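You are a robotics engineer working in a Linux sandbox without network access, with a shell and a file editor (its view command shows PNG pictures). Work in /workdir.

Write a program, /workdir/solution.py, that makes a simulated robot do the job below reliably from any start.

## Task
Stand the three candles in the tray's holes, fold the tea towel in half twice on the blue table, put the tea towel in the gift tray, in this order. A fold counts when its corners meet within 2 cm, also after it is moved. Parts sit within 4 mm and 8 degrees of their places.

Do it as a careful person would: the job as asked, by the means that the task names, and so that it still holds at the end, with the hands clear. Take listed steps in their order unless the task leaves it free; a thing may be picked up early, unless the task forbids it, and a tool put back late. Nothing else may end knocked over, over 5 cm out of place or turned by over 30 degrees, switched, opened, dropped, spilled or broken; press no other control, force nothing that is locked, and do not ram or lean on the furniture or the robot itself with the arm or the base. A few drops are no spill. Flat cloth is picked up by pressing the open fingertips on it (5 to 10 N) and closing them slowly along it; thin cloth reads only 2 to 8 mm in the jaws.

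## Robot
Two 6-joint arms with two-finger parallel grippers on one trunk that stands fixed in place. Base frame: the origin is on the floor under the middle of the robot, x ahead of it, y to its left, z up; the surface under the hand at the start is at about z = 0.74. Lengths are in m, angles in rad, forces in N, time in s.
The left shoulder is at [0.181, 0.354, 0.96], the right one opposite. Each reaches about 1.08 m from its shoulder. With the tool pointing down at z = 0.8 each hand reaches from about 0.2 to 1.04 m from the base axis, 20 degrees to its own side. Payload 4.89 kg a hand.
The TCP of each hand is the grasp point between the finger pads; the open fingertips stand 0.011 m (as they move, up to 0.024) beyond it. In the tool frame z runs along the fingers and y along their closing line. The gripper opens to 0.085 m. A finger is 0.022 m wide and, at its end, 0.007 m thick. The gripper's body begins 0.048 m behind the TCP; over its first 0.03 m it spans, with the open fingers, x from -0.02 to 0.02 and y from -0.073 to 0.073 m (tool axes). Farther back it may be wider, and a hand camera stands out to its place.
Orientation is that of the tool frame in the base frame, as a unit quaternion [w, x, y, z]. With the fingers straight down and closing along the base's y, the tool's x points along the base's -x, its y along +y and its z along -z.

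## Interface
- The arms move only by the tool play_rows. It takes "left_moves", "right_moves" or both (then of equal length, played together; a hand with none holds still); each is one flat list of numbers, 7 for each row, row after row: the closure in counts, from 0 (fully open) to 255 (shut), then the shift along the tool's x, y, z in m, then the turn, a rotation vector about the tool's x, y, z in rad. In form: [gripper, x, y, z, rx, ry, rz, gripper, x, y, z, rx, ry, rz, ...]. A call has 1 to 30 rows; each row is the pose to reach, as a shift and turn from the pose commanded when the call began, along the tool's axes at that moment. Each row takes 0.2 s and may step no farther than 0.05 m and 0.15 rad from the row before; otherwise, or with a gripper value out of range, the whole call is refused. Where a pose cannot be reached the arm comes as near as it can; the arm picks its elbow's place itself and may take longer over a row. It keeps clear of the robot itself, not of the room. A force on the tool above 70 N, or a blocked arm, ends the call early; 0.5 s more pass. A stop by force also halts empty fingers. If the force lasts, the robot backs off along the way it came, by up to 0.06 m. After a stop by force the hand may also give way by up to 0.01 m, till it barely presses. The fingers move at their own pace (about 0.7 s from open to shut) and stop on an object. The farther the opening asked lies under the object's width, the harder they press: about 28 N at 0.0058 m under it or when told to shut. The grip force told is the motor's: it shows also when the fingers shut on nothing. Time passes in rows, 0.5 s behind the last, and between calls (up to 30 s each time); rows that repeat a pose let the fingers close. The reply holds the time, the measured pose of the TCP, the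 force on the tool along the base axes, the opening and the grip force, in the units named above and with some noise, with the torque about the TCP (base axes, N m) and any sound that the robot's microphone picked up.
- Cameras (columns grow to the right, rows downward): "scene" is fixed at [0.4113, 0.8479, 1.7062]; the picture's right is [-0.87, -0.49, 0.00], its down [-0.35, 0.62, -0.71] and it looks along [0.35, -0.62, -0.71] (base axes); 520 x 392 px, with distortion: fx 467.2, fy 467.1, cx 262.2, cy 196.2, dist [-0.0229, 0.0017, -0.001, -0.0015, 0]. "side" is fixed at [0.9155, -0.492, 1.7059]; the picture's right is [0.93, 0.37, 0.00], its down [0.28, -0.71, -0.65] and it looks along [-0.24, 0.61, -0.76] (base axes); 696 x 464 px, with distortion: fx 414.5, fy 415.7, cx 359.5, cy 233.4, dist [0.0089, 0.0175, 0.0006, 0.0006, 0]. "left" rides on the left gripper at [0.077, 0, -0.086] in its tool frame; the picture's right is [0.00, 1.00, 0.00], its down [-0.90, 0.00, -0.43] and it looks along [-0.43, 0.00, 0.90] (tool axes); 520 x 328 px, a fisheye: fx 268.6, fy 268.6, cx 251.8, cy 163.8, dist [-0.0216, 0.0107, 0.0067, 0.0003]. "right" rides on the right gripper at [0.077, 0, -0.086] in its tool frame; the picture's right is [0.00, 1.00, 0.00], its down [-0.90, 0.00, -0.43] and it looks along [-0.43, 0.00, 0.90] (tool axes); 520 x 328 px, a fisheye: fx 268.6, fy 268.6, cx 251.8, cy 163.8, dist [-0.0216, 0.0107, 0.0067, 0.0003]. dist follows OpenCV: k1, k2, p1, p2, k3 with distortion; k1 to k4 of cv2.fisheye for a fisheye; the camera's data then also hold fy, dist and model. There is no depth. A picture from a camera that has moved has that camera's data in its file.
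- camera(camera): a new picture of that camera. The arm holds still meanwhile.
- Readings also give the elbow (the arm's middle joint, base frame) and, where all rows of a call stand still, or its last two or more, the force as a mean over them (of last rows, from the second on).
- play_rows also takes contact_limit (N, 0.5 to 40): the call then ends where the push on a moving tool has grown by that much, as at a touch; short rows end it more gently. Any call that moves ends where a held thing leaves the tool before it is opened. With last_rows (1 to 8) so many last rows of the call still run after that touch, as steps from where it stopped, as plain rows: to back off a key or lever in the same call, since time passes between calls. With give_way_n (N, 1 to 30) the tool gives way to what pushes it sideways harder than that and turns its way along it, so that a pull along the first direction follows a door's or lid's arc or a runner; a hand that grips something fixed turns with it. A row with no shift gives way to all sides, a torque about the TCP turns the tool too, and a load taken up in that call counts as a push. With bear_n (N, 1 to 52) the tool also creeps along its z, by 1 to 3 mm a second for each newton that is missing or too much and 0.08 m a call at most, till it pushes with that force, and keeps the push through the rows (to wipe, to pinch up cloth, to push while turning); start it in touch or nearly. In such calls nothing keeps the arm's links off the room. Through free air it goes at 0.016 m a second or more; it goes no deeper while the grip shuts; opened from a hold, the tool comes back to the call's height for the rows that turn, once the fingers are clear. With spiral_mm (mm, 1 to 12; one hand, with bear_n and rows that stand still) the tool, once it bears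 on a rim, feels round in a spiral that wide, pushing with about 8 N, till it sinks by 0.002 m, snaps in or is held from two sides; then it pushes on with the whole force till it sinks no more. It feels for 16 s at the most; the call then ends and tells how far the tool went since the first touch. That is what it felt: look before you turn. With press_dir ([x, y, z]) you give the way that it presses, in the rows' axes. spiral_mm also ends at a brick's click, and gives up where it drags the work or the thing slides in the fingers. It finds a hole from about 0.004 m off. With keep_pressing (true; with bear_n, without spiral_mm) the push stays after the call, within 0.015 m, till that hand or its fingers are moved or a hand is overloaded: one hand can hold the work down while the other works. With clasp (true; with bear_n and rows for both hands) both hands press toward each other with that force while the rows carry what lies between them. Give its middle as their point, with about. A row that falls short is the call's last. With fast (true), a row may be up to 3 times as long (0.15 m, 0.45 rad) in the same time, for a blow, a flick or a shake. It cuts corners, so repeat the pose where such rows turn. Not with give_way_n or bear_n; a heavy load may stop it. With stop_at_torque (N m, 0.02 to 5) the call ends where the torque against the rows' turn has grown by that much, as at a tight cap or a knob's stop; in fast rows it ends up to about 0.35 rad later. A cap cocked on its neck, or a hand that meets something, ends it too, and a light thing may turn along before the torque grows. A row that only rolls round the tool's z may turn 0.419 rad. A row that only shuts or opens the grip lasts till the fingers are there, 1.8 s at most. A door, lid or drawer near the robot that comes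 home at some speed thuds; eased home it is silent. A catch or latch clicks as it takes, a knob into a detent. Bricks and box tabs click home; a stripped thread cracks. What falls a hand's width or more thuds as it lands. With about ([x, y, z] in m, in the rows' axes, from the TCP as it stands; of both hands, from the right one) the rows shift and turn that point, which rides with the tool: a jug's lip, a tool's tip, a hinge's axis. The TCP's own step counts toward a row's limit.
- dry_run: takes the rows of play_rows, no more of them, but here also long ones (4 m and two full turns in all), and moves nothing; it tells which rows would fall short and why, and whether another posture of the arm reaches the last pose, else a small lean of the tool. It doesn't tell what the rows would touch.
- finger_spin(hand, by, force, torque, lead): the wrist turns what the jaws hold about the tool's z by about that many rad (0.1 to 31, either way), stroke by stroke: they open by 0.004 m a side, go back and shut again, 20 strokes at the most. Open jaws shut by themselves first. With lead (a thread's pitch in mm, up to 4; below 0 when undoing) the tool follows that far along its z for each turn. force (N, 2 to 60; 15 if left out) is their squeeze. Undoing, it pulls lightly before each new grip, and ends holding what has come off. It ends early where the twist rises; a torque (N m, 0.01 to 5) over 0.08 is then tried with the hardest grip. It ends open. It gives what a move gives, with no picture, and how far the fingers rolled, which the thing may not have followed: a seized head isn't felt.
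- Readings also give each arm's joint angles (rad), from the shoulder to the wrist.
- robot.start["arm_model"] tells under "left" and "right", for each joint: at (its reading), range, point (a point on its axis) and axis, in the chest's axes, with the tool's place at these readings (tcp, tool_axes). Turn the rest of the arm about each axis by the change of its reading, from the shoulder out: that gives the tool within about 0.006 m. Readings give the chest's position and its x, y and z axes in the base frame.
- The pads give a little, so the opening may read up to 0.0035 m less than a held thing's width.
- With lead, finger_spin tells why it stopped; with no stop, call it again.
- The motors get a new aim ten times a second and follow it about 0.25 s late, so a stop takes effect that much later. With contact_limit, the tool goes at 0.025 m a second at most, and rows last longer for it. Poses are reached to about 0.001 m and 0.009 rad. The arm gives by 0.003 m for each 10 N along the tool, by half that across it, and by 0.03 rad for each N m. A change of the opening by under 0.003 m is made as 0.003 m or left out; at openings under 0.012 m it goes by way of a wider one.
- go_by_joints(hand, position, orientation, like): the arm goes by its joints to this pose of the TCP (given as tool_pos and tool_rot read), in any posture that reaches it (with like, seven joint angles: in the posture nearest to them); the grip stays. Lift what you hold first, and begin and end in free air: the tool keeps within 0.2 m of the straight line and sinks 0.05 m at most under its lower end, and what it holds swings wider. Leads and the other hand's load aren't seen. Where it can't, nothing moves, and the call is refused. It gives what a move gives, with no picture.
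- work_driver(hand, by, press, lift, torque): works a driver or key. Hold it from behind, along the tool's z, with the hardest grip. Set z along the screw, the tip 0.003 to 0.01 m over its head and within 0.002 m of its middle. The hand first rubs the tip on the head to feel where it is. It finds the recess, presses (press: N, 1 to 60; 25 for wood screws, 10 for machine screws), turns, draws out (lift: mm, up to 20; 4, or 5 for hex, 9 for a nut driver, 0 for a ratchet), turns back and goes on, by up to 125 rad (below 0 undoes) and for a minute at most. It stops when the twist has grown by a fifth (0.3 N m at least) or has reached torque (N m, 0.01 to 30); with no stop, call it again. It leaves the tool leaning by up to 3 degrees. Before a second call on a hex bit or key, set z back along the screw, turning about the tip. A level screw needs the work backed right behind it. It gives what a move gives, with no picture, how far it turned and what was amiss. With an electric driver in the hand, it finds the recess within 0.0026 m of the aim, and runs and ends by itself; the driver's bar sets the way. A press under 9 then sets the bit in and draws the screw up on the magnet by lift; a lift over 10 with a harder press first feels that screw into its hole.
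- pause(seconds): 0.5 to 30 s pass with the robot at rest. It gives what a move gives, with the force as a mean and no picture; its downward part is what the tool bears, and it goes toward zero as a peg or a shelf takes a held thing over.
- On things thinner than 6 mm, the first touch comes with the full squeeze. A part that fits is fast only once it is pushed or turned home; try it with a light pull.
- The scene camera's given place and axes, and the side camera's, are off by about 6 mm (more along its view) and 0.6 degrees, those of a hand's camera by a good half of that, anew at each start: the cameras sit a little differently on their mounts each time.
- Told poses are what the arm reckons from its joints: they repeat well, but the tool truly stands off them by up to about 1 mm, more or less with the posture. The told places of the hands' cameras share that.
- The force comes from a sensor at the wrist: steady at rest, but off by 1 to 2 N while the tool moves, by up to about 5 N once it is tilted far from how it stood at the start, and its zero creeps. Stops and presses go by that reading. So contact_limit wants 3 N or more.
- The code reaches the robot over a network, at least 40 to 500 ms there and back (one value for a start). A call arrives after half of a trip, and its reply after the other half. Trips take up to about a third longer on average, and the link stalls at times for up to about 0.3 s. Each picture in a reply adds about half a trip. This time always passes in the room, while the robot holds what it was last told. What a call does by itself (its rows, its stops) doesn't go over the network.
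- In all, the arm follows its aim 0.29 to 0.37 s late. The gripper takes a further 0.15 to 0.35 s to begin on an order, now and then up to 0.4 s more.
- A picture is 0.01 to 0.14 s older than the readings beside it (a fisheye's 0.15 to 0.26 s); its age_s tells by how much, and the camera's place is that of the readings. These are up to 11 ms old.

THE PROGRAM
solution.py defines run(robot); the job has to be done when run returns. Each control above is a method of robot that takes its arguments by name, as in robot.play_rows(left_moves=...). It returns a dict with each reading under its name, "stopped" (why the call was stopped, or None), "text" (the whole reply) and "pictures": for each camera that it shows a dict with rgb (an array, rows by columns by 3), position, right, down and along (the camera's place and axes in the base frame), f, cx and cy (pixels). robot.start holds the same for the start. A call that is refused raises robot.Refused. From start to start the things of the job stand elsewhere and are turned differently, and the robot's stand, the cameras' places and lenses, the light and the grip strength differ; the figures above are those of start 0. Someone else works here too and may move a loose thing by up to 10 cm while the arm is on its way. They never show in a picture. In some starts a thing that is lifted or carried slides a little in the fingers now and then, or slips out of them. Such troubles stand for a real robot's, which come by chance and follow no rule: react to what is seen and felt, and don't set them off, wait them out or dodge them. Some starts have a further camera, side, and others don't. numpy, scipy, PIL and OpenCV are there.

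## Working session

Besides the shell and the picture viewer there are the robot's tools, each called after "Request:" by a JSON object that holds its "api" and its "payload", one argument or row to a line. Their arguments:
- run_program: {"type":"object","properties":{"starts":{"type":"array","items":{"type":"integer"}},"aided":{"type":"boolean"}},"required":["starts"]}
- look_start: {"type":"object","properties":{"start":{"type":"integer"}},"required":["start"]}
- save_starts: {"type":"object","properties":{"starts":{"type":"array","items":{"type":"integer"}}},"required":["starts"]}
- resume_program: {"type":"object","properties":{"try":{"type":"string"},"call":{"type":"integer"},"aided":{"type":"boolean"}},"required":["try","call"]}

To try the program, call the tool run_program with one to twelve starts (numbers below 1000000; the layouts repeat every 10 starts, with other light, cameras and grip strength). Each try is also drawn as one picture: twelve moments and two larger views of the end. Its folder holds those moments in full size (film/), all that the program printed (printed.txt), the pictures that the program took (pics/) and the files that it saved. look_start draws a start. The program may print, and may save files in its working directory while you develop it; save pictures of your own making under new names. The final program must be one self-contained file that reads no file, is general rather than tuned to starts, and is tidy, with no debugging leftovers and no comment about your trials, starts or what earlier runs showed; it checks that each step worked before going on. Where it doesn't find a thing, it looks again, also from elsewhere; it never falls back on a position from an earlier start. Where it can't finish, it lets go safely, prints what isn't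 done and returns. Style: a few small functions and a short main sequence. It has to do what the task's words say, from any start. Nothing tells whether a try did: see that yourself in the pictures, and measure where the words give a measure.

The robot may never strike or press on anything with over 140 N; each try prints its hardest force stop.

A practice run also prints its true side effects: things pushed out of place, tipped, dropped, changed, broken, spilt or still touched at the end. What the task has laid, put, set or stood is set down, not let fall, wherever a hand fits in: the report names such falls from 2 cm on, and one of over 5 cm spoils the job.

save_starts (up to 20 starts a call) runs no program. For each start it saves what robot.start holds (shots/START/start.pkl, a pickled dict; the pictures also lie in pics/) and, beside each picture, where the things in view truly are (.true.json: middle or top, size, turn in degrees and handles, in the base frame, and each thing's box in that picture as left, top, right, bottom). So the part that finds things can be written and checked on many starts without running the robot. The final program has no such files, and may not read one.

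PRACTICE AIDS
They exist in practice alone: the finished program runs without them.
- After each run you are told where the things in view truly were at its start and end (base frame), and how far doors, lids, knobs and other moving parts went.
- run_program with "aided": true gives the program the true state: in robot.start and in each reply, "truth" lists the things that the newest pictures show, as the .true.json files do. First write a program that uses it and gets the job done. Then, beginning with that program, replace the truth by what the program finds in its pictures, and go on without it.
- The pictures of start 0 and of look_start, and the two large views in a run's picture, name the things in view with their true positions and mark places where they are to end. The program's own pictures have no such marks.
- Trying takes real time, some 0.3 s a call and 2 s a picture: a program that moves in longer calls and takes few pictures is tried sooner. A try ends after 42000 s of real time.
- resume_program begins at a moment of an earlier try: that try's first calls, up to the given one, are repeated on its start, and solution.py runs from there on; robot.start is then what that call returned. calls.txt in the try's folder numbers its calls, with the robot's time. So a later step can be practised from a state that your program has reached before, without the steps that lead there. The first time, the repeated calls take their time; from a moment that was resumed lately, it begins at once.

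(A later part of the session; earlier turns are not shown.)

```bash
cd /workdir; cat exp.py src/candles.py
```

```text
def cloth_truth(arms):
    return np.array(arms.thing("tea towel")[0]["own_corners"])


def report(arms, tag, frame=None):
    if not arms.thing("tea towel"):
        return None
    t = arms.thing("tea towel")[0]
    c = np.array(t["own_corners"])
    apart = np.linalg.norm(c[:, None] - c, axis=-1)
    if frame is not None:
        c[:, :2] = frame.uv(c); c[:, 2] -= CLOTH_Z
    arms.log(f"== {tag}: {np.round(c * 1000).astype(int).tolist()} open {t['lies_open']} top {t['top_z']} pairs {np.sort(np.round(1000 * apart[np.triu_indices(4, 1)]).astype(int)).tolist()}")
    return np.array(t["own_corners"])


def see(arms, scene, tag, frame=None):
    arms.tag = tag
    cloth = see_towel(arms, scene)
    if not arms.thing("tea towel"):
        side_look(arms, "x")
    cloth.true = report(arms, tag, frame)
    return cloth


def side_look(arms, tag, frame=None):
    arms.truth = arms.robot.camera(camera="scene").get("truth") or arms.truth
    arms.calls += 1
    report(arms, tag, frame)


def strip_edge(cloth, crease_side):
    """A frame at the middle of the open edge of the once folded towel, v towards its crease."""
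    middle, along, _, _ = bounding_box(cloth.points)
    box = Frame(middle, across(along) * np.sign(across(along) @ crease_side))
    left, right = (box.at(u, -cloth.extent(box.at(u, 0), -box.deep)) for u in (0.2, -0.2))
    edge = Frame((left + right) / 2, across(right - left))
    left, right = (cloth.extent(edge.at(0, 0.05), sign * edge.left) for sign in (1, -1))
    return Frame(edge.at((left - right) / 2, 0), edge.deep)


def clasp(arms, hand, pose, opening, hover):
    """Shuts the fingers just above the cloth, on a fold that stands there."""
    def at(width):
        return raised(pose, pose[2] + hover - 1.6 * width ** 2)
    arms.grip({hand: opening})
    arms.move({hand: [raised(pose, arms.aim[hand][2]), at(opening)]}, speed=0.15)
    widths = np.linspace(opening, 0, 7)
    arms.play({hand: [(at(a), b) for a, b in zip(widths, widths[1:])] + [(at(0), 0.0)] * 2})
    arms.log(f"clasped {opening}", hand)


def scoop(arms, hand, nose, inward, opening=0.06, depth=0.045):
    pose = crease_grip(hand, nose + (depth - opening / 2) * inward, across(inward))
    pose = tip_pose(fingertips(pose), 0, pose[3], pose[4], 0.06 * np.sign(across(towards(pose[3])) @ inward))
    go(arms, {hand: raised(pose, pose[2] + 0.025)}, opening)
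    arms.move({hand: [raised(pose, pose[2] - 0.014)]}, contact_limit=4)
    widths, start = np.linspace(opening, 0, 9), arms.aim[hand]
    shifts = np.r_[0, 0, (opening - widths[1:]) / 2]
    arms.play({hand: [(start + np.r_[s * inward, 0, 0, 0, 0], w) for s, w in zip(shifts, np.r_[widths[1:], 0, 0])]}, bear_n=7)
    arms.log("scooped " + arms.text()[:100], hand)


def fold_across(arms, scene, edge, width, kind):
    hand = "right"
    inset, opening, length = dict(corner=(0.016, 0.06, 0.28), quarter=(0.045, 0.075, 0.24), two=(0.02, 0.075, 0.21), walk=(0.02, 0.075, 0.21))[kind]
    pose = crease_grip(hand, edge.at(0, width - inset), edge.deep)
    pinch(arms, {hand: pose}, opening)
    side_look(arms, "pinch2", edge)
    for v in dict(two=[width / 2], walk=[width - 0.055, width / 2]).get(kind, []):
        arms.move({hand: [raised(pose, pose[2] + 0.035), raised(pose, pose[2] + 0.012)]}, speed=0.1, cloth=True)
        arms.grip({hand: 0.04})
        arms.move({hand: [raised(pose, pose[2] + 0.05)]})
        side_look(arms, "ridge", edge)
        arms.tag = "ridge"; arms.look(hand)
        pose = reach_tip(hand, edge.at(0, v), 0, pose[3], rolling=0)
        clasp(arms, hand, pose, 0.07, 0.005)
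        side_look(arms, "clasp", edge)
    lane = find_lane(scene, length, 0.26, {hand: 0}, [("right", 0, 0), ("right", 0, -length)], heading(edge.left))
    arms.log(f"fold2 {lane.info}")
    yaws = {hand: turned(pose[3], lane.left)}
    lift(arms, {hand: lane.at(0, -length - RUN_UP)}, length + 0.05, yaws)
    side_look(arms, "hung2", lane)
    lay(arms, lane, yaws, 0.007)
    side_look(arms, "laid2", lane)
    release(arms, {hand: 0.02 * lane.deep}, 0.02)
    return lane


def stow(arms, scene, cloth, lane):
    middle, along, length, width = bounding_box(cloth.points)
    box = Frame(middle, along * np.sign(along @ lane.deep))
    arms.log(f"packet {length:.3f} {width:.3f} lengths {[round(1000 * (cloth.extent(box.at(u, 0), box.deep) + cloth.extent(box.at(u, 0), -box.deep))) for u in (-0.06, 0, 0.06)]} widths {[round(1000 * (cloth.extent(box.at(0, v), box.left) + cloth.extent(box.at(0, v), -box.left))) for v in (-0.09, 0, 0.09)]}")
    report(arms, "box", box)
    scoop(arms, "right", box.at(0, cloth.extent(middle, box.deep)), -box.deep)
    side_look(arms, "scooped", box)
    pose = arms.aim["right"]
    xy, L = fingertips(pose), 0.21
    tray = Frame(scene.tray.at(0, -0.1), scene.tray.deep)
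    yaw = near_bearing("right", tray.origin, pose[3] + tray.yaw - box.yaw)
    if abs(yaw - bearing("right", tray.origin)) > 2.4:
        yaw -= np.pi * np.sign(yaw - bearing("right", tray.origin))
    way = [(xy, 0.03, pose[3]), (xy - 0.1 * box.deep, L + 0.09, pose[3]), (tray.at(0, -0.27), L + 0.09, yaw), (tray.at(0, -0.27), L + 0.015, yaw)]
    arms.move({"right": [reach_tip("right", *w) for w in way]}, 0.15, cloth=True)
    side_look(arms, "hung3", tray)
    arms.move({"right": [reach_tip("right", tray.at(0, v), h, yaw) for v, h in ((-0.18, L - 0.05), (-0.04, 0.06), (0, 0.014))]}, 0.12, cloth=True)
    release(arms, {"right": 0.015 * tray.deep}, 0.02)
    arms.tag = "tray"
    look_at(arms, {"right": at_height(scene.tray.at(0, -0.17), TABLE_Z)}, 0.42, scene.tray.yaw, 0.1, 0.2)
    report(arms, "tray", tray)


def run(robot):
    arms = Arms(robot)
    rng = np.random.default_rng(int(abs(robot.start["pictures"]["scene"]["position"][0]) * 1e4))
    scene = find_scene(arms)
    back = scene.clutter[scene.table.uv(scene.clutter)[:, 1] > 0.53]
    done = place_candles(arms, scene)
    arms.log(f"CANDLES {done}")
    scene.fixtures = spatial.KDTree(np.vstack([back, (9, 9)]))
    pickle.dump(dict(table=vars(scene.table), tray=vars(scene.tray), back=back), open("scene.pkl", "wb"))
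    last = []
    for n in range(9):
        cloth = see(arms, scene, f"s{n}")
        edge = cloth.long_edge()
        arms.log(f"share {cloth.share:.2f} corners {[round(float(k.likeness), 2) for k in cloth.corners]} depths {edge and [round(1000 * depth_at(cloth, edge, u)) for u in (-0.222, 0, 0.222)]}")
        if edge and is_flat(cloth, edge):
            break
        if n == 8 or arms.readings["clock"] > 450:
            return
        last = open_out(arms, scene, cloth, last)
    arms.tag = "flat"
    lane = fold_lengthwise(arms, scene, cloth, edge)
    cloth = see(arms, scene, "fold1", lane)
    edge = strip_edge(cloth, lane.deep)
    arms.tag = "strip"
    sign = np.sign(edge.left @ lane.left * lane.holds["left"])
    cloth = see_closer(arms, scene, cloth, {hand: edge.at(sign * SIDE[hand] * 0.17, 0.08) for hand in HANDS})
    edge = strip_edge(cloth, lane.deep)
    report(arms, "strip", edge)
    kind = ("corner", "quarter", "two", "walk", "two")[rng.integers(5)]
    arms.log(f"STRIP {kind} depths {[round(1000 * depth_at(cloth, edge, u)) for u in (-0.21, -0.15, 0, 0.15, 0.21)]} length {2 * cloth.extent(edge.at(0, 0.05), edge.left):.3f} corners {[round(float(k.likeness), 2) for k in cloth.corners]}")
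    pickle.dump(vars(edge), open("edge.pkl", "wb"))
    lane = fold_across(arms, scene, edge, depth_at(cloth, edge, 0), kind)
    cloth = see(arms, scene, "fold2", lane)
    arms.tag = "packet"
    cloth = see_closer(arms, scene, cloth, {"right": cloth.points.mean(axis=0)})
    stow(arms, scene, cloth, lane)


CANDLE_GRIP = CANDLE_HEIGHT - 0.012  # the grasp point above the candle's foot
CLEAR_Z = TABLE_Z + 0.14  # empty fingers pass over everything at this height
VIEWPOINTS = [(0, 0), (0.12, 0.08), (-0.12, -0.08), (0.08, -0.1)]  # shifts of a survey: to the left, and outwards


class Scene:
    """What is known of the table and the things on it."""

    def __init__(self, table, tray):
        self.table, self.tray = table, tray
        self.candles, self.seated, self.clutter = [], [], np.zeros((0, 2))

    def room(self, points, ignoring):
        """How far these points are from the things on the table, but for the one at `ignoring`."""
        others = self.clutter[(np.linalg.norm(self.clutter - ignoring, axis=1) > 0.075)
                              & ~in_tray(self.tray, self.clutter, 0.04)]
        return spatial.KDTree(np.vstack([others, *self.seated, (9, 9)])).query(points)[0]


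def reach_pose(hand, xy, z, most=0.6):
    """The pose at this point with the least tilt that the arm reaches; None if there is none."""
    for lean in np.arange(0, most + 0.01, 0.05):
        pose = pose_at((*xy, z), bearing(hand, xy), lean)
        if spare_reach(hand, pose) > 0.012:
            return pose
    return None


def nearer_hand(xy):
    return min(HANDS, key=lambda hand: np.linalg.norm(xy - arm_base(hand)[:2]))


def raised(pose, z):
    return np.array([*pose[:2], z, *pose[3:]])


def route(arms, hand, goal):
    """The way of an empty hand to a pose: up first, and down last."""
    here = arms.aim[hand]
    return [within_reach(hand, raised(pose, CLEAR_Z)) for pose in (here, goal) if pose[2] < CLEAR_Z - 0.01] + [goal]


def least_gap(poses, stages):
    """How near the arms come when the hands go from these poses through these stages."""
    gaps = []
    for stage in stages:
        ends = {**poses, **stage}
        gaps.append(arm_gap({hand: np.linspace(poses[hand], ends[hand], 12) for hand in HANDS}).min())
        poses = ends
    return min(gaps)


def go(arms, goals, opening=JAW_SPAN):
    """Takes the empty hands to their poses, or to rest; one after the other where they might meet."""
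    poses = {**arms.rest, **goals}
    turns = [[{hand: poses[hand]} for hand in order] for order in itertools.permutations(HANDS)]
    plans = [[poses], *turns, *([{hand: arms.rest[hand] for hand in last}, first, last] for first, last in turns)]
    for stage in max(plans, key=lambda plan: min(least_gap(arms.aim, plan), 0.25)):
        arms.move({hand: route(arms, hand, pose) for hand, pose in stage.items()}, jaws=dict.fromkeys(goals, opening))


def look_at(arms, targets, distance, yaw=None, slant=0.3, offset=0.3):
    """A view of each hand's target from this near, or from as near as the arm gets."""
    def nearest_pose(hand):
        poses = (view_pose(hand, targets[hand], distance + more, yaw, slant, offset) for more in (0, 0.1, 0.2, 0.4))
        return next((pose for pose in poses if pose is not None), arms.rest[hand])

    go(arms, {hand: nearest_pose(hand) for hand in targets})
    return [arms.look(hand) for hand in targets]


def survey(arms, middle, yaw, attempt=0, distance=0.6):
    """One view of each half of the table; from other places with each attempt."""
    left, out = VIEWPOINTS[attempt % len(VIEWPOINTS)]
    frame = Frame(middle, towards(yaw))
    targets = {hand: at_height(frame.at(left + 0.27 * SIDE[hand], out), TABLE_Z) for hand in HANDS}
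    return look_at(arms, targets, distance, yaw, 0.3, 0.2)


def note_things(scene, views):
    """Updates the standing candles and the covered places of the table from these views."""
    scene.candles = []
    for view in views:
        for candle in find_candles(view, scene.table, scene.tray):
            if (np.linalg.norm(candle - view.position[:2]) < 0.65 and any(reach_pose(hand, candle, CLEAR_Z) is not None for hand in HANDS)
                    and all(np.linalg.norm(candle - known) > 0.035 for known in scene.candles)):
                scene.candles.append(candle)
    grid = table_grid(scene.table, 0.005, 0.015)
    blue = np.max([view.sample(view.blue(), at_height(grid, TABLE_Z)) for view in views], axis=0)
    scene.clutter = grid[opened(blue < 0.4, 2)]


def find_scene(arms):
    """Finds the table, the tray and the candles; None if they aren't to be seen."""
    start = [View(picture) for picture in arms.robot.start["pictures"].values()]
    middle = np.median(table_points(start), axis=0)
    for attempt in range(len(VIEWPOINTS)):
        views = survey(arms, middle - 0.12 * unit(middle), heading(middle), attempt)
        table = find_table(views)
        trays = [tray for view in views if table and (tray := find_tray(view, table))]
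        if trays:
            arms.rest = {hand: rest_pose(hand, bearing(hand, table.at(SIDE[hand] * table.length / 2, 0))) for hand in HANDS}
            scene = Scene(table, trays[-1])
            note_things(scene, views)
            return scene
    return None


def free_spot(scene, candle, hands, reach, room, edge=0.08):
    """A place for this candle on the table, with room round it and within reach of these hands."""
    grid = table_grid(scene.table, 0.01, edge).reshape(-1, 2)
    grid = grid[~in_tray(scene.tray, grid, room)]
    far = np.max([np.linalg.norm(grid - arm_base(hand)[:2], axis=1) for hand in hands], axis=0)
    cost = (8 * np.maximum(far - reach, 0) + 10 * (far > reach + 0.115) + 0.5 * np.linalg.norm(grid - candle, axis=1)
            - 25 * np.minimum(scene.room(grid, candle), room))
    return grid[cost.argmin()]


def carry_way(scene, hand, start, end):
    """The way of a candle's foot from start to end: round what lies between or, failing that, over it."""
    ways = []
    for detour in np.arange(-0.24, 0.25, 0.03):
        share = np.linspace(0, 1, int((np.linalg.norm(end - start) + 2 * abs(detour)) / 0.035) + 2)[:, None]
        way = start + share * (end - start) + detour * np.sin(np.pi * share) * across(unit(end - start))
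        height = np.where(in_tray(scene.tray, way, 0.065), TRAY_RIM + 0.022, TABLE_Z + 0.022)
        height[1:-1][scene.room(way[1:-1], start) < 0.05] = TABLE_Z + 0.11
        height = np.maximum(height, ndimage.maximum_filter1d(height, 3) - 0.02)
        depth, far = scene.table.uv(way)[:, 1], np.linalg.norm(way - arm_base(hand)[:2], axis=1)
        astray = depth.min() < min(0.06, depth[0], depth[-1]) or far.max() > max(0.88, far[0], far[-1])
        ways.append((np.sum(height - TABLE_Z) + 9 * astray * abs(detour) / 0.03, np.column_stack([way, height])))
    return min(ways, key=lambda entry: entry[0])[1]


def holds_candle(arms, hand):
    return 0.036 < arms.width(hand) < 0.05


def sight_candle(arms, scene, hand, spot):
    """Looks closely for a standing candle near this spot and returns its exact place, or None."""
    for _ in range(3):
        view, = look_at(arms, {hand: at_height(spot, TABLE_Z + CANDLE_HEIGHT)}, 0.23)
        seen = [candle for candle in find_candles(view, scene.table, scene.tray) if np.linalg.norm(candle - spot) < 0.15]
        nearest = min(seen, key=lambda candle: np.linalg.norm(candle - spot), default=None)
        if nearest is None or np.linalg.norm(nearest - spot) < 0.03:
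            return nearest
        spot = nearest
    return None


def grasp_candle(arms, hand, pose, opening=0.068):
    go(arms, {hand: raised(pose, pose[2] + 0.04)}, opening)
    if not arms.move({hand: [pose]}, contact_limit=5):
        arms.grip({hand: 0.03})
    arms.log(f"grasp {pose}", hand)  # dev
    return holds_candle(arms, hand)


def carry_candle(arms, scene, hand, start, end, floor):
    """Takes the candle at start and brings it over end. Returns whether the hand still holds it."""
    poses = [reach_pose(hand, xy, z) for xy in (start, end) for z in (TABLE_Z + CANDLE_GRIP, CLEAR_Z)]
    if any(pose is None for pose in poses):
        return False
    tilt = max(pose[4] for pose in poses)
    feet = [(*start, TABLE_Z), *carry_way(scene, hand, start, end), (*end, floor + 0.035)]
    way = [pose_at((x, y, z + CANDLE_GRIP), bearing(hand, (x, y)), tilt) for x, y, z in feet]
    if grasp_candle(arms, hand, way[0]):
        arms.move({hand: way[1:]})
    arms.log(f"carried to {end} top {max(f[2] for f in feet):.3f}", hand)  # dev
    return holds_candle(arms, hand)


def let_go(arms, hand):
    arms.grip({hand: max(0.056, arms.jaws[hand])})
    arms.move({hand: [raised(arms.aim[hand], max(CLEAR_Z, arms.aim[hand][2]))]})


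def lower(arms, hand, z, force=6):
    """Lowers the hand towards this height till what it holds touches."""
    arms.move({hand: [raised(arms.aim[hand], z - 0.004)]}, contact_limit=force)
    arms.log("lowered " + arms.text()[:40], hand)  # dev


def seat_candle(arms, hand):
    """Lowers the held candle into the hole under it, feeling for the hole if it meets the rim. Returns whether it is in."""
    def seated():
        return (arms.pose(hand)[2] < TRAY_FLOOR + CANDLE_GRIP + 0.005
                or held_lid_height(arms.look(hand), arms.pose(hand)) < TRAY_FLOOR + CANDLE_HEIGHT + 0.006)

    for force in (6, 12):
        lower(arms, hand, TRAY_FLOOR + CANDLE_GRIP, force)
        if seated():
            return True
    down = axes(arms.aim[hand]).T @ [0, 0, -1]
    arms.play({hand: [(arms.aim[hand], arms.jaws[hand])] * 2}, bear_n=8, spiral_mm=5, press_dir=list(map(float, down)))
    arms.log("spiral " + arms.text(), hand)  # dev
    return seated()


def put_back(arms, hand, spot):
    """Stands the held candle on the table again."""
    back = pose_at((*spot, TABLE_Z + CANDLE_GRIP + 0.035), bearing(hand, spot), arms.aim[hand][4])
    arms.move({hand: [within_reach(hand, raised(pose, CLEAR_Z + 0.04)) for pose in (arms.aim[hand], back)] + [back]})
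    arms.log("PUT BACK")  # dev
    lower(arms, hand, TABLE_Z + CANDLE_GRIP)


def sight_holes(arms, scene):
    """Looks closely at the insert; returns the places of its empty holes, or None if it isn't seen."""
    for distance in (0.26, 0.26, 0.45, 0.26):
        view, = look_at(arms, {"right": at_height(scene.tray.origin, INSERT_TOP)}, distance, scene.tray.yaw, 0.2, 0.25)
        expected, tray = scene.tray.origin, find_tray(view, scene.table)
        scene.tray = tray or scene.tray
        if tray and distance < 0.3 and np.linalg.norm(tray.origin - expected) < 0.04:
            shade = np.log(view.rgb[..., 0] + 10)
            fits = [fit_disc(view, shade, tray.at(k * HOLE_PITCH, 0.003), HOLE_RADIUS, INSERT_TOP) for k in (-1, 0, 1)]
            scene.seated = [tray.at(k * HOLE_PITCH, 0) for k, (_, clarity) in zip((-1, 0, 1), fits) if clarity <= 0.35]
            arms.log(f"holes {fits}")  # dev
            return [hole for hole, clarity in fits if clarity > 0.35]
    return None


def relay_candle(arms, scene, spot):
    """The left hand brings a candle to where the right one reaches it; returns that place, or None."""
    spot = sight_candle(arms, scene, "left", spot)
    if spot is None:
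        return None
    relay = free_spot(scene, spot, HANDS, 0.9, 0.07)
    scene.clutter = scene.clutter[np.linalg.norm(scene.clutter - spot, axis=1) > 0.05]
    held = carry_candle(arms, scene, "left", spot, relay, TABLE_Z)
    if held:
        lower(arms, "left", TABLE_Z + CANDLE_GRIP)
    let_go(arms, "left")
    return relay if held else None


def fetch_candle(arms, scene, spot, hole):
    """Stands the candle near this spot in the hole. Returns whether all went as meant."""
    if reach_pose("right", spot, CLEAR_Z, most=0.5) is None:
        spot = relay_candle(arms, scene, spot)
    if spot is None or (spot := sight_candle(arms, scene, "right", spot)) is None:
        return False
    held = carry_candle(arms, scene, "right", spot, hole, INSERT_TOP)
    scene.clutter = scene.clutter[np.linalg.norm(scene.clutter - spot, axis=1) > 0.05]
    seated = held and tray_in_place(arms.look("right"), scene.tray) and seat_candle(arms, "right")
    if not seated and holds_candle(arms, "right"):
        put_back(arms, "right", spot)
    let_go(arms, "right")
    return seated


def lying_grip(middle, foot, floor):
    """The grip across a lying candle that leans most towards its foot: that lean, the hand and the pose."""
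    place = (*(middle - 0.015 * foot), floor + CANDLE_RADIUS + 0.01)
    for sign in (1, -1):
        for lean in np.arange(0.5, -0.61, -0.05):
            for hand in reversed(HANDS):
                pose = pose_at(place, near_bearing(hand, place, heading(sign * foot)), sign * lean)
                if min(spare_reach(hand, pose), spare_reach(hand, raised(pose, CLEAR_Z))) > 0.012:
                    return min(lean, sign), hand, pose
    return None


def stand_up_candle(arms, scene, views):
    """Stands a fallen candle up again or, if no hand can lean enough for that, lays it where one can."""
    hints = [hint for view in views if (hint := find_fallen(view, scene.table, scene.tray))]
    if not hints:
        return
    middle = max(hints, key=lambda hint: hint[0])[1]
    floor = TRAY_FLOOR if in_tray(scene.tray, middle) else TABLE_Z
    view, = look_at(arms, {nearer_hand(middle): at_height(middle, floor)}, 0.3, slant=0.05, offset=0.2)
    fallen = find_fallen(view, scene.table, scene.tray)
    arms.log(f"fallen {fallen} {fallen and lying_grip(*fallen[1:], floor)}")  # dev
    if not fallen or fallen[0] < 2.2 or not (grip := lying_grip(*fallen[1:], floor)):
        return
    lean, hand, start = grip
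    spot = free_spot(scene, middle, [hand], 0.78, 0.15, edge=0.18)
    yaw = bearing(hand, spot) + np.copysign(np.pi / 2, start[3] - bearing(hand, start))
    end = (pose_at((*spot, TABLE_Z + 0.052), yaw, lean - np.pi / 2) if lean > 0.19
           else pose_at((*spot, TABLE_Z + 0.032), yaw, start[4]))
    if grasp_candle(arms, hand, start, 0.058):
        arms.move({hand: [raised(start, CLEAR_Z), raised(end, CLEAR_Z + 0.02), raised(end, end[2] + 0.025)]})
        lower(arms, hand, end[2] - 0.01)
    let_go(arms, hand)


def place_candles(arms, scene):
    """Returns whether all three holes have their candles."""
    for attempt in range(14):
        holes = sight_holes(arms, scene)
        if holes == []:
            return True
        if not scene.candles or not holes:
            views = survey(arms, scene.table.at(0.03, 0.22), scene.table.yaw, attempt)
            note_things(scene, views)
            arms.log(f"candles {scene.candles}")  # dev
            if not scene.candles or not holes:
                stand_up_candle(arms, scene, views)
                continue
        scene.candles.sort(key=lambda candle: -np.linalg.norm(candle - arm_base("right")[:2]))
        if not fetch_candle(arms, scene, scene.candles.pop(), holes[0]):
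            scene.candles = []
    return False
```

```bash
cd /workdir; cat src/scene.py mock.py dev2.py t10.py t9.py brief.py
```

```text
CANDLE_RADIUS, CANDLE_HEIGHT = 0.022, 0.071
TRAY_FLOOR, INSERT_TOP, TRAY_RIM = TABLE_Z + 0.005, TABLE_Z + 0.025, TABLE_Z + 0.04
HOLE_RADIUS, HOLE_PITCH = 0.023, 0.074


class Frame:
    """Plane coordinates: v runs along `deep`, and u to the left of it."""

    def __init__(self, origin, deep):
        self.origin, self.deep, self.left = np.array(origin, float), unit(deep), across(unit(deep))
        self.yaw = heading(deep)

    def at(self, u, v):
        return self.origin + np.multiply.outer(u, self.left) + np.multiply.outer(v, self.deep)

    def uv(self, xy):
        return (np.asarray(xy)[..., :2] - self.origin) @ np.array([self.left, self.deep]).T

    def grid(self, u_range, v_range, step):
        return self.at(*np.meshgrid(np.arange(*u_range, step), np.arange(*v_range, step)))


def disc(radius):
    """A round kernel with this radius in pixels."""
    size = 2 * int(round(radius)) + 1
    return cv2.getStructuringElement(cv2.MORPH_ELLIPSE, (size, size))


def opened(mask, radius):
    return cv2.morphologyEx(mask.astype(np.uint8), cv2.MORPH_OPEN, disc(radius)) > 0


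def closed(mask, radius):
    return cv2.morphologyEx(mask.astype(np.uint8), cv2.MORPH_CLOSE, disc(radius)) > 0


def largest(mask):
    labels, count = ndimage.label(mask)
    return labels == 1 + np.bincount(labels.ravel(), minlength=2)[1:].argmax()


def bounding_box(points):
    """Middle, direction of the long side, length and width of the smallest rectangle round these points."""
    corners = cv2.boxPoints(cv2.minAreaRect(np.float32(points))).astype(float)
    short, long = sorted((corners[1] - corners[0], corners[2] - corners[1]), key=np.linalg.norm)
    return corners.mean(axis=0), unit(long + 1e-9), np.linalg.norm(long), np.linalg.norm(short)


def table_points(views):
    """The places in the table's plane that show the blue top."""
    grid = Frame((0, 0), (1, 0)).grid((-1.6, 1.6), (-0.6, 1.6), 0.005)
    blue = np.max([view.sample(view.blue(), at_height(grid, TABLE_Z)) for view in views], axis=0)
    return grid[largest(opened(blue > 0.5, 3))]


def find_table(views):
    """A frame at the middle of the table's near edge, or None."""
    points = table_points(views)
    if len(points) < 8000:
        return None
    middle, lengthwise, length, depth = bounding_box(points)
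    deep = across(lengthwise) * np.sign(across(lengthwise) @ middle)
    table = Frame(middle - deep * depth / 2, deep)
    table.length, table.depth = length, depth
    return table


def table_grid(table, step, margin=0.0):
    return table.grid((-table.length / 2 + margin, table.length / 2 - margin), (margin, table.depth - margin), step)


def find_tray(view, table):
    """A frame at the middle hole of the insert, with the open part of the tray towards -v; or None."""
    grid = table_grid(table, 0.002)
    pink = opened(view.sample(view.pink(), at_height(grid, INSERT_TOP)) > 0.6, 2)
    insert = largest(closed(pink, 8)) & pink
    if insert.sum() < 1200:
        return None
    middle, row, length, width = bounding_box(grid[insert])
    if not (0.2 < length < 0.26 and 0.055 < width < 0.13):
        return None
    sides = [Frame(middle, sign * across(row)) for sign in (1, -1)]
    wood = view.excess("g", "b")
    return max(sides, key=lambda tray: view.sample(wood, at_height(tray.grid((-0.08, 0.08), (-0.12, -0.07), 0.01),
                                                                   TRAY_FLOOR)).mean())


def in_tray(tray, xy, margin=0.0):
    u, v = np.moveaxis(tray.uv(xy), -1, 0)
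    return (np.abs(u) < 0.118 + margin) & (v < 0.046 + margin) & (v > -0.334 - margin)


def tray_in_place(view, tray):
    """Whether the insert's front edge shows where it was, from end to end."""
    def pinkness(v, outside):
        return view.sample(view.pink(), at_height(tray.at(np.linspace(-0.102, 0.102, 30), v), INSERT_TOP), outside)

    view.dev = np.sort(pinkness(-0.031, 1))[1], np.sort(pinkness(-0.06, 0))[-2]  # dev
    return np.sum(pinkness(-0.031, 1) < 0.4) < 2 and np.sum(pinkness(-0.06, 0) > 0.6) < 2


def lid_surround(view):
    """An image that is low on the candles' gold lids and high on the table."""
    return -np.clip(view.excess("r", "b"), -0.15, 0.15) / 0.3


def is_lid(view, middle, z):
    """Whether an even gold disc shows here."""
    lid = at_height(middle + np.vstack([circle(0.006), circle(0.012), circle(0.017)]), z)
    red, yellow = (view.sample(view.excess(*pair), lid) for pair in ("rg", "gb"))
    return np.mean((np.abs(red - 0.055) < 0.07) & (yellow > 0) & (yellow < 0.42)) > 0.85 and np.mean(yellow > 0.07) > 0.3


def find_candles(view, table, tray):
    """The candles that stand on the table, clearest first."""
    step, top = 0.002, TABLE_Z + CANDLE_HEIGHT
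    grid = table.grid((-table.length / 2, table.length / 2), (-0.02, table.depth - 0.12), step)
    surround, blue = lid_surround(view), view.blue()
    radii = np.hypot(*np.mgrid[-14:15, -14:15]) * step
    inner, outer = (np.abs(radii - CANDLE_RADIUS - d) < 0.0015 for d in (-0.003, 0.003))
    rim = cv2.filter2D(view.sample(surround, at_height(grid, top)), -1, outer / outer.sum() - inner / inner.sum())
    peaks = (rim == ndimage.maximum_filter(rim, 31)) & (rim > 0.3) & ~in_tray(tray, grid, 0.01)
    candles = []
    for spot in grid[peaks][np.argsort(-rim[peaks])]:
        middle, _ = fit_disc(view, surround, spot, CANDLE_RADIUS - 0.001, top, 0.004)
        beside = view.sample(blue, at_height(middle + circle(0.031), top)) > 0.5
        if is_lid(view, middle, top) and (beside & np.roll(beside, len(beside) // 2)).mean() > 0.06:
            candles.append(middle)
    return candles


def find_fallen(view, table, tray):
    """The likeliest candle that lies on its side: how like one it is, its middle and the way to its foot; or None."""
    grid = table_grid(table, 0.003, 0.012)
    amber, blue = view.amber() * view.clear, view.blue()
    glass = opened(view.sample(amber, at_height(grid, TABLE_Z + 1.6 * CANDLE_RADIUS)) > 0.5, 1)
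    pale = np.clip(1 - np.abs(view.excess("r", "b")) / 0.2, 0, 1) * (1 - blue) * view.clear
    labels, count = ndimage.label(glass)
    fits = []
    for index in np.argsort(-np.bincount(labels.ravel())[1:])[:4] + 1:
        spot = grid[labels == index].mean(axis=0)
        z = (TRAY_FLOOR if in_tray(tray, spot) else TABLE_Z) + CANDLE_RADIUS

        def likeness(shifts):
            """shifts: x, y and a hundredth of the foot's direction."""
            foot = towards(100 * shifts[:, 2] + turn).T[:, None]
            middle = (spot + shifts[:, :2])[:, None] + offset * foot

            def band(image, lengthwise, sideways, lift):
                a, b = (np.ravel(values)[:, None] for values in np.meshgrid(lengthwise, sideways))
                points = at_height(middle + a * foot + b * foot[..., ::-1] * [-1, 1], z + lift)
                return view.sample(image, points).mean(axis=1)

            top, whole = ([-0.012, -0.004, 0.004, 0.012], 0.018), np.linspace(-0.028, 0.028, 6)
            return (band(amber, [0.019, 0.025, 0.031], *top) + band(pale, [-0.008, 0, 0.008], *top)
                    + 0.5 * (band(amber, [-0.021], *top) - band(amber, [-0.032], *top))
                    + band(blue, whole, [-0.026, 0.026], 0) - band(blue, whole, [-0.018, 0.018], 0)
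                    + 0.5 * (band(blue, [-0.04, 0.04], *top) - band(blue, [-0.032, 0.032], *top)))

        offset = -0.025
        for turn in np.arange(0, 2 * np.pi, 0.6):
            shift, score = best_shift(likeness, 3, 0.008, 7)
            foot = towards(100 * shift[2] + turn)
            fits.append((score, spot + shift[:2] + offset * foot, foot))
    return max(fits, key=lambda fit: fit[0], default=None)


def held_lid_height(view, pose):
    """How high the lid of the candle between the fingers is, from where its far rim shows."""
    heights = pose[2] + np.arange(-0.02, 0.03, 0.001)
    rim = pose[:2] + CANDLE_RADIUS * towards(pose[3])
    gold = view.sample(view.excess("g", "b"), np.column_stack([np.tile(rim, (len(heights), 1)), heights]))
    return heights[np.cumsum(np.sign(gold - 0.09)).argmax()]
"""Kinematic mock: checks rows, reach and code paths. Pictures are rendered from top views."""
import runpy, sys, os, pickle, copy
import numpy as np, cv2
from scipy.spatial.transform import Rotation
D={}; exec(open('/workdir/dev2.py').read(), D)
class Refused(Exception): pass
class Mock:
    Refused=Refused
    def __init__(s, S, stages):
        s.S=S; s.stages=stages; s.stage=0
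        st=pickle.load(open('/workdir/shots/0/start.pkl','rb')); s.lens={k:v for k,v in st['pictures']['left'].items() if k not in('rgb',)}
        s.P={h:np.array(st[h+'_tool_pos'],float) for h in S['HANDS']}; s.R={h:np.diag([-1.,1,-1]) for h in S['HANDS']}; s.w={h:.085 for h in S['HANDS']}
        s.clock=0; s.gap=9; s.start={**st,**s.read(None)}; s.held=False; s.bad=0
    def truth(s):
        return [dict(name='tea towel',own_corners=s.stages[s.stage][1].tolist(),lies_open=.5,top_z=.75,centre=[0,0,0])]
    def read(s,stopped):
        r=dict(clock=s.clock,stopped=stopped,text='ok',truth=s.truth())
        for h in s.P:
            x,y,z,w=Rotation.from_matrix(s.R[h]).as_quat()
            r.update({h+'_tool_pos':s.P[h].tolist(),h+'_tool_rot':[w,x,y,z],h+'_grip_width':max(s.w[h],.003),h+'_grip_force':0,h+'_wrist_force':[0,0,0]})
        return r
    def play_rows(s,left_moves=None,right_moves=None,**o):
        rows={h:np.reshape(m,(-1,7)) for h,m in (('left',left_moves),('right',right_moves)) if m is not None}
        assert len({len(r) for r in rows.values()})==1
        P0,R0=dict(s.P),dict(s.R); stopped=None
        for h,r in rows.items():
            assert 1<=len(r)<=30 and r[:,0].min()>=0 and r[:,0].max()<=255,(len(r),r[:,0])
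            assert np.linalg.norm(np.diff(np.vstack([[0,0,0],r[:,1:4]]),axis=0),axis=1).max()<=0.0501*(3 if o.get('fast') else 1)
            q=Rotation.from_rotvec(np.vstack([[0,0,0],r[:,4:]])); assert (q[:-1].inv()*q[1:]).magnitude().max()<=0.1501*(3 if o.get('fast') else 1),(q[:-1].inv()*q[1:]).magnitude()
        for i in range(len(r)):
            for h,r in rows.items():
                s.P[h]=P0[h]+R0[h]@r[i,1:4]; s.R[h]=R0[h]@Rotation.from_rotvec(r[i,4:]).as_matrix(); s.w[h]=.085*(1-r[i,0]/255)
                yaw,roll,pitch=Rotation.from_matrix(s.R[h]).as_euler('ZXY'); pose=np.r_[s.P[h],yaw,s.S['wrap'](np.pi-pitch),roll]
                if s.S['spare_reach'](h,pose)<-0.003: s.bad+=1; print('REACH',h,np.round(pose,2),round(s.S['spare_reach'](h,pose),3))
                tip=s.P[h][2]+s.R[h][2,2]*(0.0245-1.6*s.w[h]**2)
                if tip<0.741 and o.get('contact_limit'): s.P[h][2]+=0.741-tip; stopped='touch'
                elif tip<0.729: print('DEEP',h,np.round(pose,3))
                if s.w[h]<0.001 and s.P[h][2]>0.9: s.held=True
            s.gap=min(s.gap,s.S['arm_gap'](s.P)); s.clock+=.2
            if len(rows)==2 and o.get('contact_limit') and np.linalg.norm(s.P['left']-s.P['right'])>0.45: stopped='touch'
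            if stopped: break
        if s.held and min(s.w.values())>0.01: s.held=False; s.stage=min(s.stage+1,len(s.stages)-1)
        s.clock+=.8
        return s.read(stopped)
    def pause(s,seconds): return s.read(None)
    def camera(s,camera):
        if camera not in s.P: return dict(truth=s.truth(),pictures={})
        R=s.R[camera]; A=np.array([[0,1,0],[-.9028,0,-.43],[-.43,0,.9028]])@R.T; pos=s.P[camera]+R@[.077,0,-.086]
        L=s.lens; y,x=np.indices((328,520)); x=(x+.5-L['cx'])/L['f']; y=(y+.5-L['cy'])/L['f']; th=np.hypot(x,y)+1e-9
        ray=np.stack([np.sin(th)*x/th,np.sin(th)*y/th,np.cos(th)],-1)@A; t=(0.743-pos[2])/np.minimum(ray[...,2],-1e-3); xy=pos[:2]+t[...,None]*ray[...,:2]
        c=s.stages[s.stage][0]; uv=(c.table.uv(xy)-c.table.uv(c.grid[0,0]))/c.STEP
        rgb=cv2.remap(c.rgb,np.float32(uv),None,cv2.INTER_LINEAR,borderValue=(90,90,90)).astype(np.uint8)
        return dict(truth=s.truth(),pictures={camera:{**L,'dist':[0,0,0,0],'fy':L['f'],'rgb':rgb,'position':pos,'right':A[0],'down':A[1],'along':A[2]}})
def mock_run(d,tags,seed=0):
    os.chdir('/workdir'); S={}; exec(open('solution.py').read(),S)
    M={t:(c,tc) for t,c,tc,sc in D['maps'](d)}; sc=D['load_scene'](d)
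    os.makedirs('/tmp/mock',exist_ok=True); os.chdir('/tmp/mock')
    for f in os.listdir('.'): os.remove(f)
    robot=Mock(S,[M[t] for t in tags]); robot.start['pictures']['scene']['position']=[0.4+seed*1e-4+1e-6,0,0]
    def find_scene(arms):
        arms.rest={h:S['rest_pose'](h,S['bearing'](h,sc.table.at(S['SIDE'][h]*sc.table.length/2,0))) for h in S['HANDS']}
        arms.mount={h:np.zeros(3) for h in S['HANDS']}
        scene=S['Scene'](sc.table,sc.tray); scene.clutter=sc.back; scene.fixtures=sc.fixtures; return scene
    S['find_scene']=find_scene; S['place_candles']=lambda *a:True; S['sight_holes']=lambda *a:[]
    S['run'](robot); print('clock',round(robot.clock),'gap',round(float(robot.gap),2),'bad',robot.bad)
if __name__=='__main__':
    for seed in sys.argv[3:] or [0]: mock_run(sys.argv[1],sys.argv[2].split(','),int(seed))
exec(open("/workdir/dev.py").read()); exec(open("/workdir/src/candles.py").read()); exec(open("/workdir/src/towelsee.py").read())
def load_scene(d):
    p=pickle.load(open(f'runs/{d}/scene.pkl','rb'))
    def fr(v):
        f=Frame(v['origin'],v['deep']); f.__dict__.update(v); return f
    sc=Scene(fr(p['table']),fr(p['tray'])); sc.back=p['back']; sc.fixtures=spatial.KDTree(np.vstack([sc.back,(9,9)])); return sc
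def maps(d,pat='.'):
    sc=load_scene(d); es=[e for e in views(d) if e['tag'] and re.match(pat,e['tag'])]; out=[]
    for a,b in zip(es,es[1:]):
        if a['tag']==b['tag'] and a['hand']=='left' and b['hand']=='right':
            c=Cloth(sc,[a['view'],b['view']]); t=[x for e in (a,b) for x in e['truth'] or [] if x['name']=='tea towel']
            out.append((a['tag'],c,np.array(t[-1]['own_corners']) if t else None,sc))
    return out
def draw(c,tc,sc,txt,u0=170):
    im=np.ascontiguousarray(np.clip(c.rgb,0,255).astype(np.uint8))
    if tc is not None:
        for k,p in enumerate(tc):
            q=np.unravel_index(np.linalg.norm(c.grid-p[:2],axis=-1).argmin(),c.mask.shape); cv2.circle(im,(int(q[1]),int(q[0])),4,[(255,0,0),(0,255,0),(0,0,255),(0,0,0)][k],1)
    return label(im[::-1,:u0:-1][40:],txt)
exec(open('dev2.py').read())
# usage: tagregex cols starts...
ims=[]; cols=int(sys.argv[2])
for d in sys.argv[3:]:
    row=[]
    for t,c,tc,sc in maps(d,sys.argv[1])[:cols]:
        im=np.ascontiguousarray(np.clip(c.rgb,0,255).astype(np.uint8))
        if tc is not None:
            for k,p in enumerate(tc):
                q=np.unravel_index(np.linalg.norm(c.grid-p[:2],axis=-1).argmin(),c.mask.shape); cv2.circle(im,(int(q[1]),int(q[0])),5,[(255,0,0),(0,160,0),(0,0,255),(0,0,0)][k],2)
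        r,q=np.argwhere(c.mask).mean(axis=0).astype(int); im=np.pad(im,((200,200),(200,200),(0,0)))
        im=cv2.resize(im[r+200-115:r+200+105,q+200-165:q+200+165][::-1,::-1],None,fx=0.72,fy=0.72,interpolation=cv2.INTER_AREA)
        row.append(label(im,f"{d[9:]} {t} {c.share:.2f}"))
    ims+=row+[row[0]*0]*(cols-len(row))
grid(ims,cols)
exec(open('dev2.py').read())
errs=[];false=[]
for d in sorted(glob.glob('runs/'+sys.argv[1])):
    d=d[5:]
    if not os.path.exists(f'runs/{d}/scene.pkl'): continue
    t0=time.time(); M=maps(d,sys.argv[2]); dt=(time.time()-t0)/max(len(M),1)
    for t,c,tc,sc in M:
        if tc is None: continue
        for k in c.corners:
            e=np.linalg.norm(tc[:,:2]-k.place,axis=1).min(); (errs if e<0.015 else false).append((e,k.likeness))
        E=c.long_edge()
        if E is not None or c.share>0.78:
            print(d[9:],t,f"share {c.share:.2f}",[round(float(k.likeness),2) for k in c.corners], None if E is None else (np.round(1000*E.uv(tc)).astype(int).tolist(), [round(1000*(c.extent(E.at(u,0.01),E.deep)+.01)) for u in (-.225,-.19,-.1,0,.1,.19,.225)]),f"{dt:.1f}s")
errs=np.array(errs);false=np.array(false)
print(len(errs),np.percentile(errs[:,0],[50,90]),np.percentile(errs[:,1],[10,50,90]),len(false),np.sort(false[:,1])[::-1][:20])
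import re,sys,glob
for d in sorted(glob.glob(f'runs/{sys.argv[1]}')):
    L=open(d+'/log.txt').read().split('\n'); i=[k for k,l in enumerate(L) if 'CANDLES' in l]
    out=[]
    for l in L[(i[0] if i else 0):]:
        b=re.sub(r'^#\d+ \[.*?\] ','',l)
        w=','.join(f"{float(x)*1000:.0f}" for h,x in re.findall(r'([lr]):\[.*?\] w=([0-9.]+)',b))
        if b.startswith('laid'): out.append('dn'+w)
        elif b.startswith('taut'): out.append('T'+b.split()[1][1:]+b.split()[2][0])
        elif b.startswith('chosen'): out.append(b[7:].replace('0.','.'))
        elif b.startswith('SHORT'): out.append('LEFT' if 'left the' in b else 'SHORT'+b.split()[1][1:])
        elif b.startswith('share'): out.append('\n   ['+b[6:].replace('corners ','').replace(' depths None','').replace('0.','.').replace(', ',' ')+']')
        elif b.startswith(('CANDLES','STRIP','!')): out.append(b[:14])
    print(d[5:],' '.join(out))
```

```bash
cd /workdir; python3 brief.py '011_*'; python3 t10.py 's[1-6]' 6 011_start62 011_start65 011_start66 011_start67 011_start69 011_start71
```

```text
011_start61 CANDLES True 
   [.25 [.76]] l3:.76/4 SHORT.008 dn3 
   [.46 []] l3:.42/45 r1:.51/45 SHORT.009 T.438T dn4,4 
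   [.54 [.98 .71]] l3:.49/7 r2:.71/2 T.363T dn3,3 
   [.76 [.99 .93] depths [268 271 254]] T.461T dn2,3 STRIP two dept SHORT.010 SHORT.011 dn4
011_start63 CANDLES True 
   [.26 []] l0:.54/2 dn3 
   [.34 []] l0:.49/48 r2:.56/1 SHORT.008 T.461T dn3,4 
   [.61 [.89 .88 .79]] l3:.89/2 r2:.79/1 T.417T dn3,3 
   [.88 [.92 .84 .73] depths [344 306 288]] T.473T dn3,3 STRIP two dept SHORT.010 dn4
011_start64 CANDLES False 
   [.23 []] l0:.59/16 dn2 
   [.38 []] l0:.45/37 r2:.50/83 T.415T dn3,4 
   [.57 [.85]] l3:.85/0 r2:.48/77 T.399T dn3,4 
   [.50 [.93]] l0:.42/26 r2:.93/0 T.435T dn2,4 
   [.44 [.85 .78]]
011_start65 CANDLES True 
   [.22 []] l3:.54/49 SHORT.009 dn3 
   [.41 [.94 .73]] l3:.38/28 r1:.73/38 SHORT.008 T.433T dn5,4 
   [.57 [.99 .98 .72]] l0:.99/3 r1:.72/47 T.402T dn2,4 
   [.43 [.9 .81]] l3:.90/2 r1:.44/60 T.480T dn2,4 
   [.30 [.85 .7]] l0:.70/7 r1:.60/14 T.360T dn3,6 
   [.20 []] l3:.60/4 r1:.60/5 T.361T dn4,7 
   [.19 []] l0:.60/12 r1:.57/2 T.362T dn12,5 
   [.26 []] l3:.55/3 r1:.52/6 T.403T dn4,4 
   [.27 [.94]]
011_start66 CANDLES True 
   [.25 []] l0:.49/14 dn12 
   [.41 [.97 .75]] l0:.54/33 r2:.97/65 SHORT.008 T.402T dn6,3 
   [.62 [.97 .85] depths [120 213 251]] l3:.85/4 r2:.97/4 T.406T dn3,2 
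   [.77 [.98 .96] depths [200 271 179]] l0:.98/5 r1:.96/4 T.407T dn2,2 
   [.76 [.97 .81]] l3:.97/3 r1:.50/37 T.447T dn3,4 
   [.54 [.94 .78]] l3:.48/8 r2:.94/4 T.388T dn4,3 
   [.73 [.96 .94 .81]] l0:.96/4 r1:.81/4 T.398T dn3,3 
   [.76 [.88]] l3:.88/3 r2:.53/34 T.369T dn2,3 
   [.77 [.9 .89 .85] depths [177 269 272]]
011_start67 CANDLES True 
   [.23 []] l0:.55/12 dn3 
   [.36 []] l0:.42/37 r2:.53/7 T.455T dn3,3 
   [.57 [.98 .79]] l3:.79/2 r2:.59/2 T.437T dn3,2 
   [.38 [.9 .84]] l0:.90/55 r2:.51/7 T.448T dn4,3 
   [.31 [.75 .72]] l3:.75/3 r2:.56/50 T.373T dn3,6 
   [.34 [.87]] l0:.87/2 r2:.43/68 T.464T dn3,4 
   [.25 []] l0:.44/24 r1:.55/6 T.375T dn3,4 
   [.36 [.98]] l0:.51/6 r2:.98/5 T.482T dn3,3 
   [.58 [.93 .87]]
011_start68 CANDLES True 
   [.24 []] l0:.57/7 dn3 
   [.41 [.81]] l0:.81/13 r2:.51/2 T.500T dn3,2 
   [.59 [.89 .76]] l3:.89/0 r2:.57/5 T.382T dn2,2 
   [.86 [.94 .87 .75] depths [318 298 281]] T.479T dn3,3 STRIP quarter  SHORT.011 SHORT.012 dn6
011_start69 CANDLES True 
   [.26 [.74]] l3:.74/2 dn3 
   [.51 [.96]] l3:.54/2 r2:.60/135 T.399T dn3,3 
   [.60 [1.0]] l0:1.00/3 r1:.39/19 T.608F dn2,0 
   [.24 []] l0:.55/39 dn4 
   [.36 [.71]] l0:.35/68 r2:.71/2 T.478T dn4,4 
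   [.56 [.97 .96]] l3:.97/3 r2:.46/41 T.379T dn3,3 
   [.41 [.79]] l0:.60/9 r2:.57/2 T.510T dn5,3 
   [.28 [.96]] l3:.96/4 r2:.60/2 T.397T dn3,2 
   [.34 [.94]]
011_start70 CANDLES True 
   [.23 []] l0:.46/11 dn3 
   [.38 []] l0:.60/10 r2:.57/2 T.432T dn4,3 
   [.56 [.97]] l3:.97/6 r2:.46/5 T.420T dn3,3 
   [.59 [.96 .83 .79]] l3:.79/50 r1:.96/3 T.527T dn4,3 
   [.56 [.96 .84]] l3:.51/58 r2:.96/4 SHORT.383 SHORT.370 T.607F dn3,0 
   [.24 [.99]] l2:.99/1 dn2 
   [.37 []] l2:.51/1 r3:.59/141 T.429T dn3,10 
   [.49 [.92]] l2:.48/45 r0:.92/2 T.505T dn6,3 
   [.41 [.9]]
011_start71 CANDLES True 
   [.25 [.75]] l3:.75/4 dn2 
   [.34 []] l3:.44/5 r1:.45/116 SHORT.009 T.411T dn4,5 
   [.49 []] l3:.53/2 r2:.43/5 T.385T dn3,3 
   [.81 [.94]] l3:.38/29 r1:.94/4 T.473T dn2,2 
   [.56 [.92 .78 .77] depths [285 156 56]] l3:.78/4 r2:.77/6 T.425T dn4,2 
   [.38 [.8 .79]] r0:.80/5 SHORT.009 dn2 
   [.39 [.74]] l2:.74/33 r0:.50/2 SHORT.009 T.433T dn3,2 
   [.64 [.77]] l2:.50/1 r3:.77/58 T.407T dn9,3 
   [.71 [.95]]
011_start72 CANDLES True 
   [.24 []] l0:.50/34 SHORT.008 dn4 
   [.32 []] l0:.34/48 r2:.60/4 T.508T dn3,2 
   [.58 [.81 .8 .79]] l3:.79/4 r2:.81/6 T.607F dn3,0 
   [.24 []] l2:.55/3 dn4 
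   [.24 []] l2:.29/91 r1:.49/15 T.255T dn5,3 
   [.29 [.94 .82]] l3:.94/2 dn5 
   [.37 []] l3:.48/3 r1:.46/19 T.447T dn5,4 
   [.49 [.97 .96]] l0:.96/1 r1:.54/44 T.383T dn2,4 SHORT.010 
   [.78 [.97 .93] depths [189 267 292]]
011_start73 CANDLES True 
   [.25 []] l0:.50/9 SHORT.009 dn3 
   [.37 []] l0:.53/7 r2:.52/4 SHORT.009 T.390T dn4,2 
   [.56 [.99 .86]] l0:.58/41 r2:.86/2 T.508T dn2,0 SHORT.009 
   [.31 []] l3:.48/66 r2:.50/25 T.286T dn4,3 
   [.55 []] l3:.35/33 r1:.44/13 T.360T dn4,3 SHORT.009 
   [.40 [.96]] l0:.60/4 r1:.45/5 T.327T dn4,4 
   [.66 [1.0]] l3:1.00/3 r2:.57/22 T.364T dn3,2 
   [.80 [1.0]] l0:1.00/3 r1:.42/10 LEFT LEFT T.608F dn0,3 
   [.30 []]Traceback (most recent call last):
  File "/workdir/t10.py", line 6, in <module>
    for t,c,tc,sc in maps(d,sys.argv[1])[:cols]:
                     ~~~~^^^^^^^^^^^^^^^
  File "<string>", line 8, in maps
  File "<string>", line 3, in load_scene
FileNotFoundError: [Errno 2] No such file or directory: 'runs/011_start62/scene.pkl'
```

View /workdir/pics/m.png

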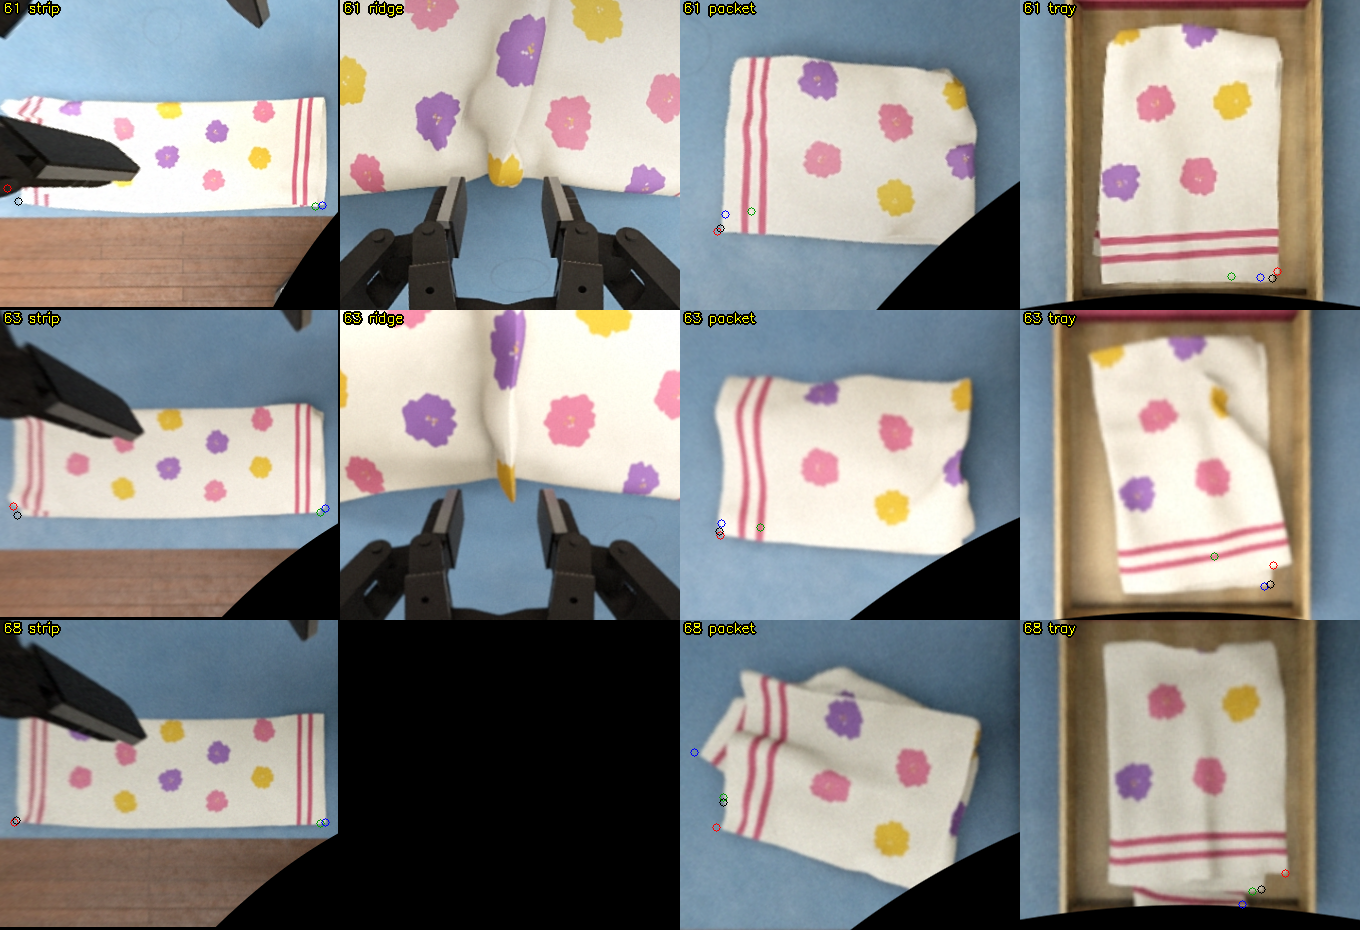

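```bash
cd /workdir; python3 t10.py 's[1-6]' 6 011_start65 011_start66 011_start67 011_start69 011_start70 011_start71 011_start73
```

```text
(no output)
```

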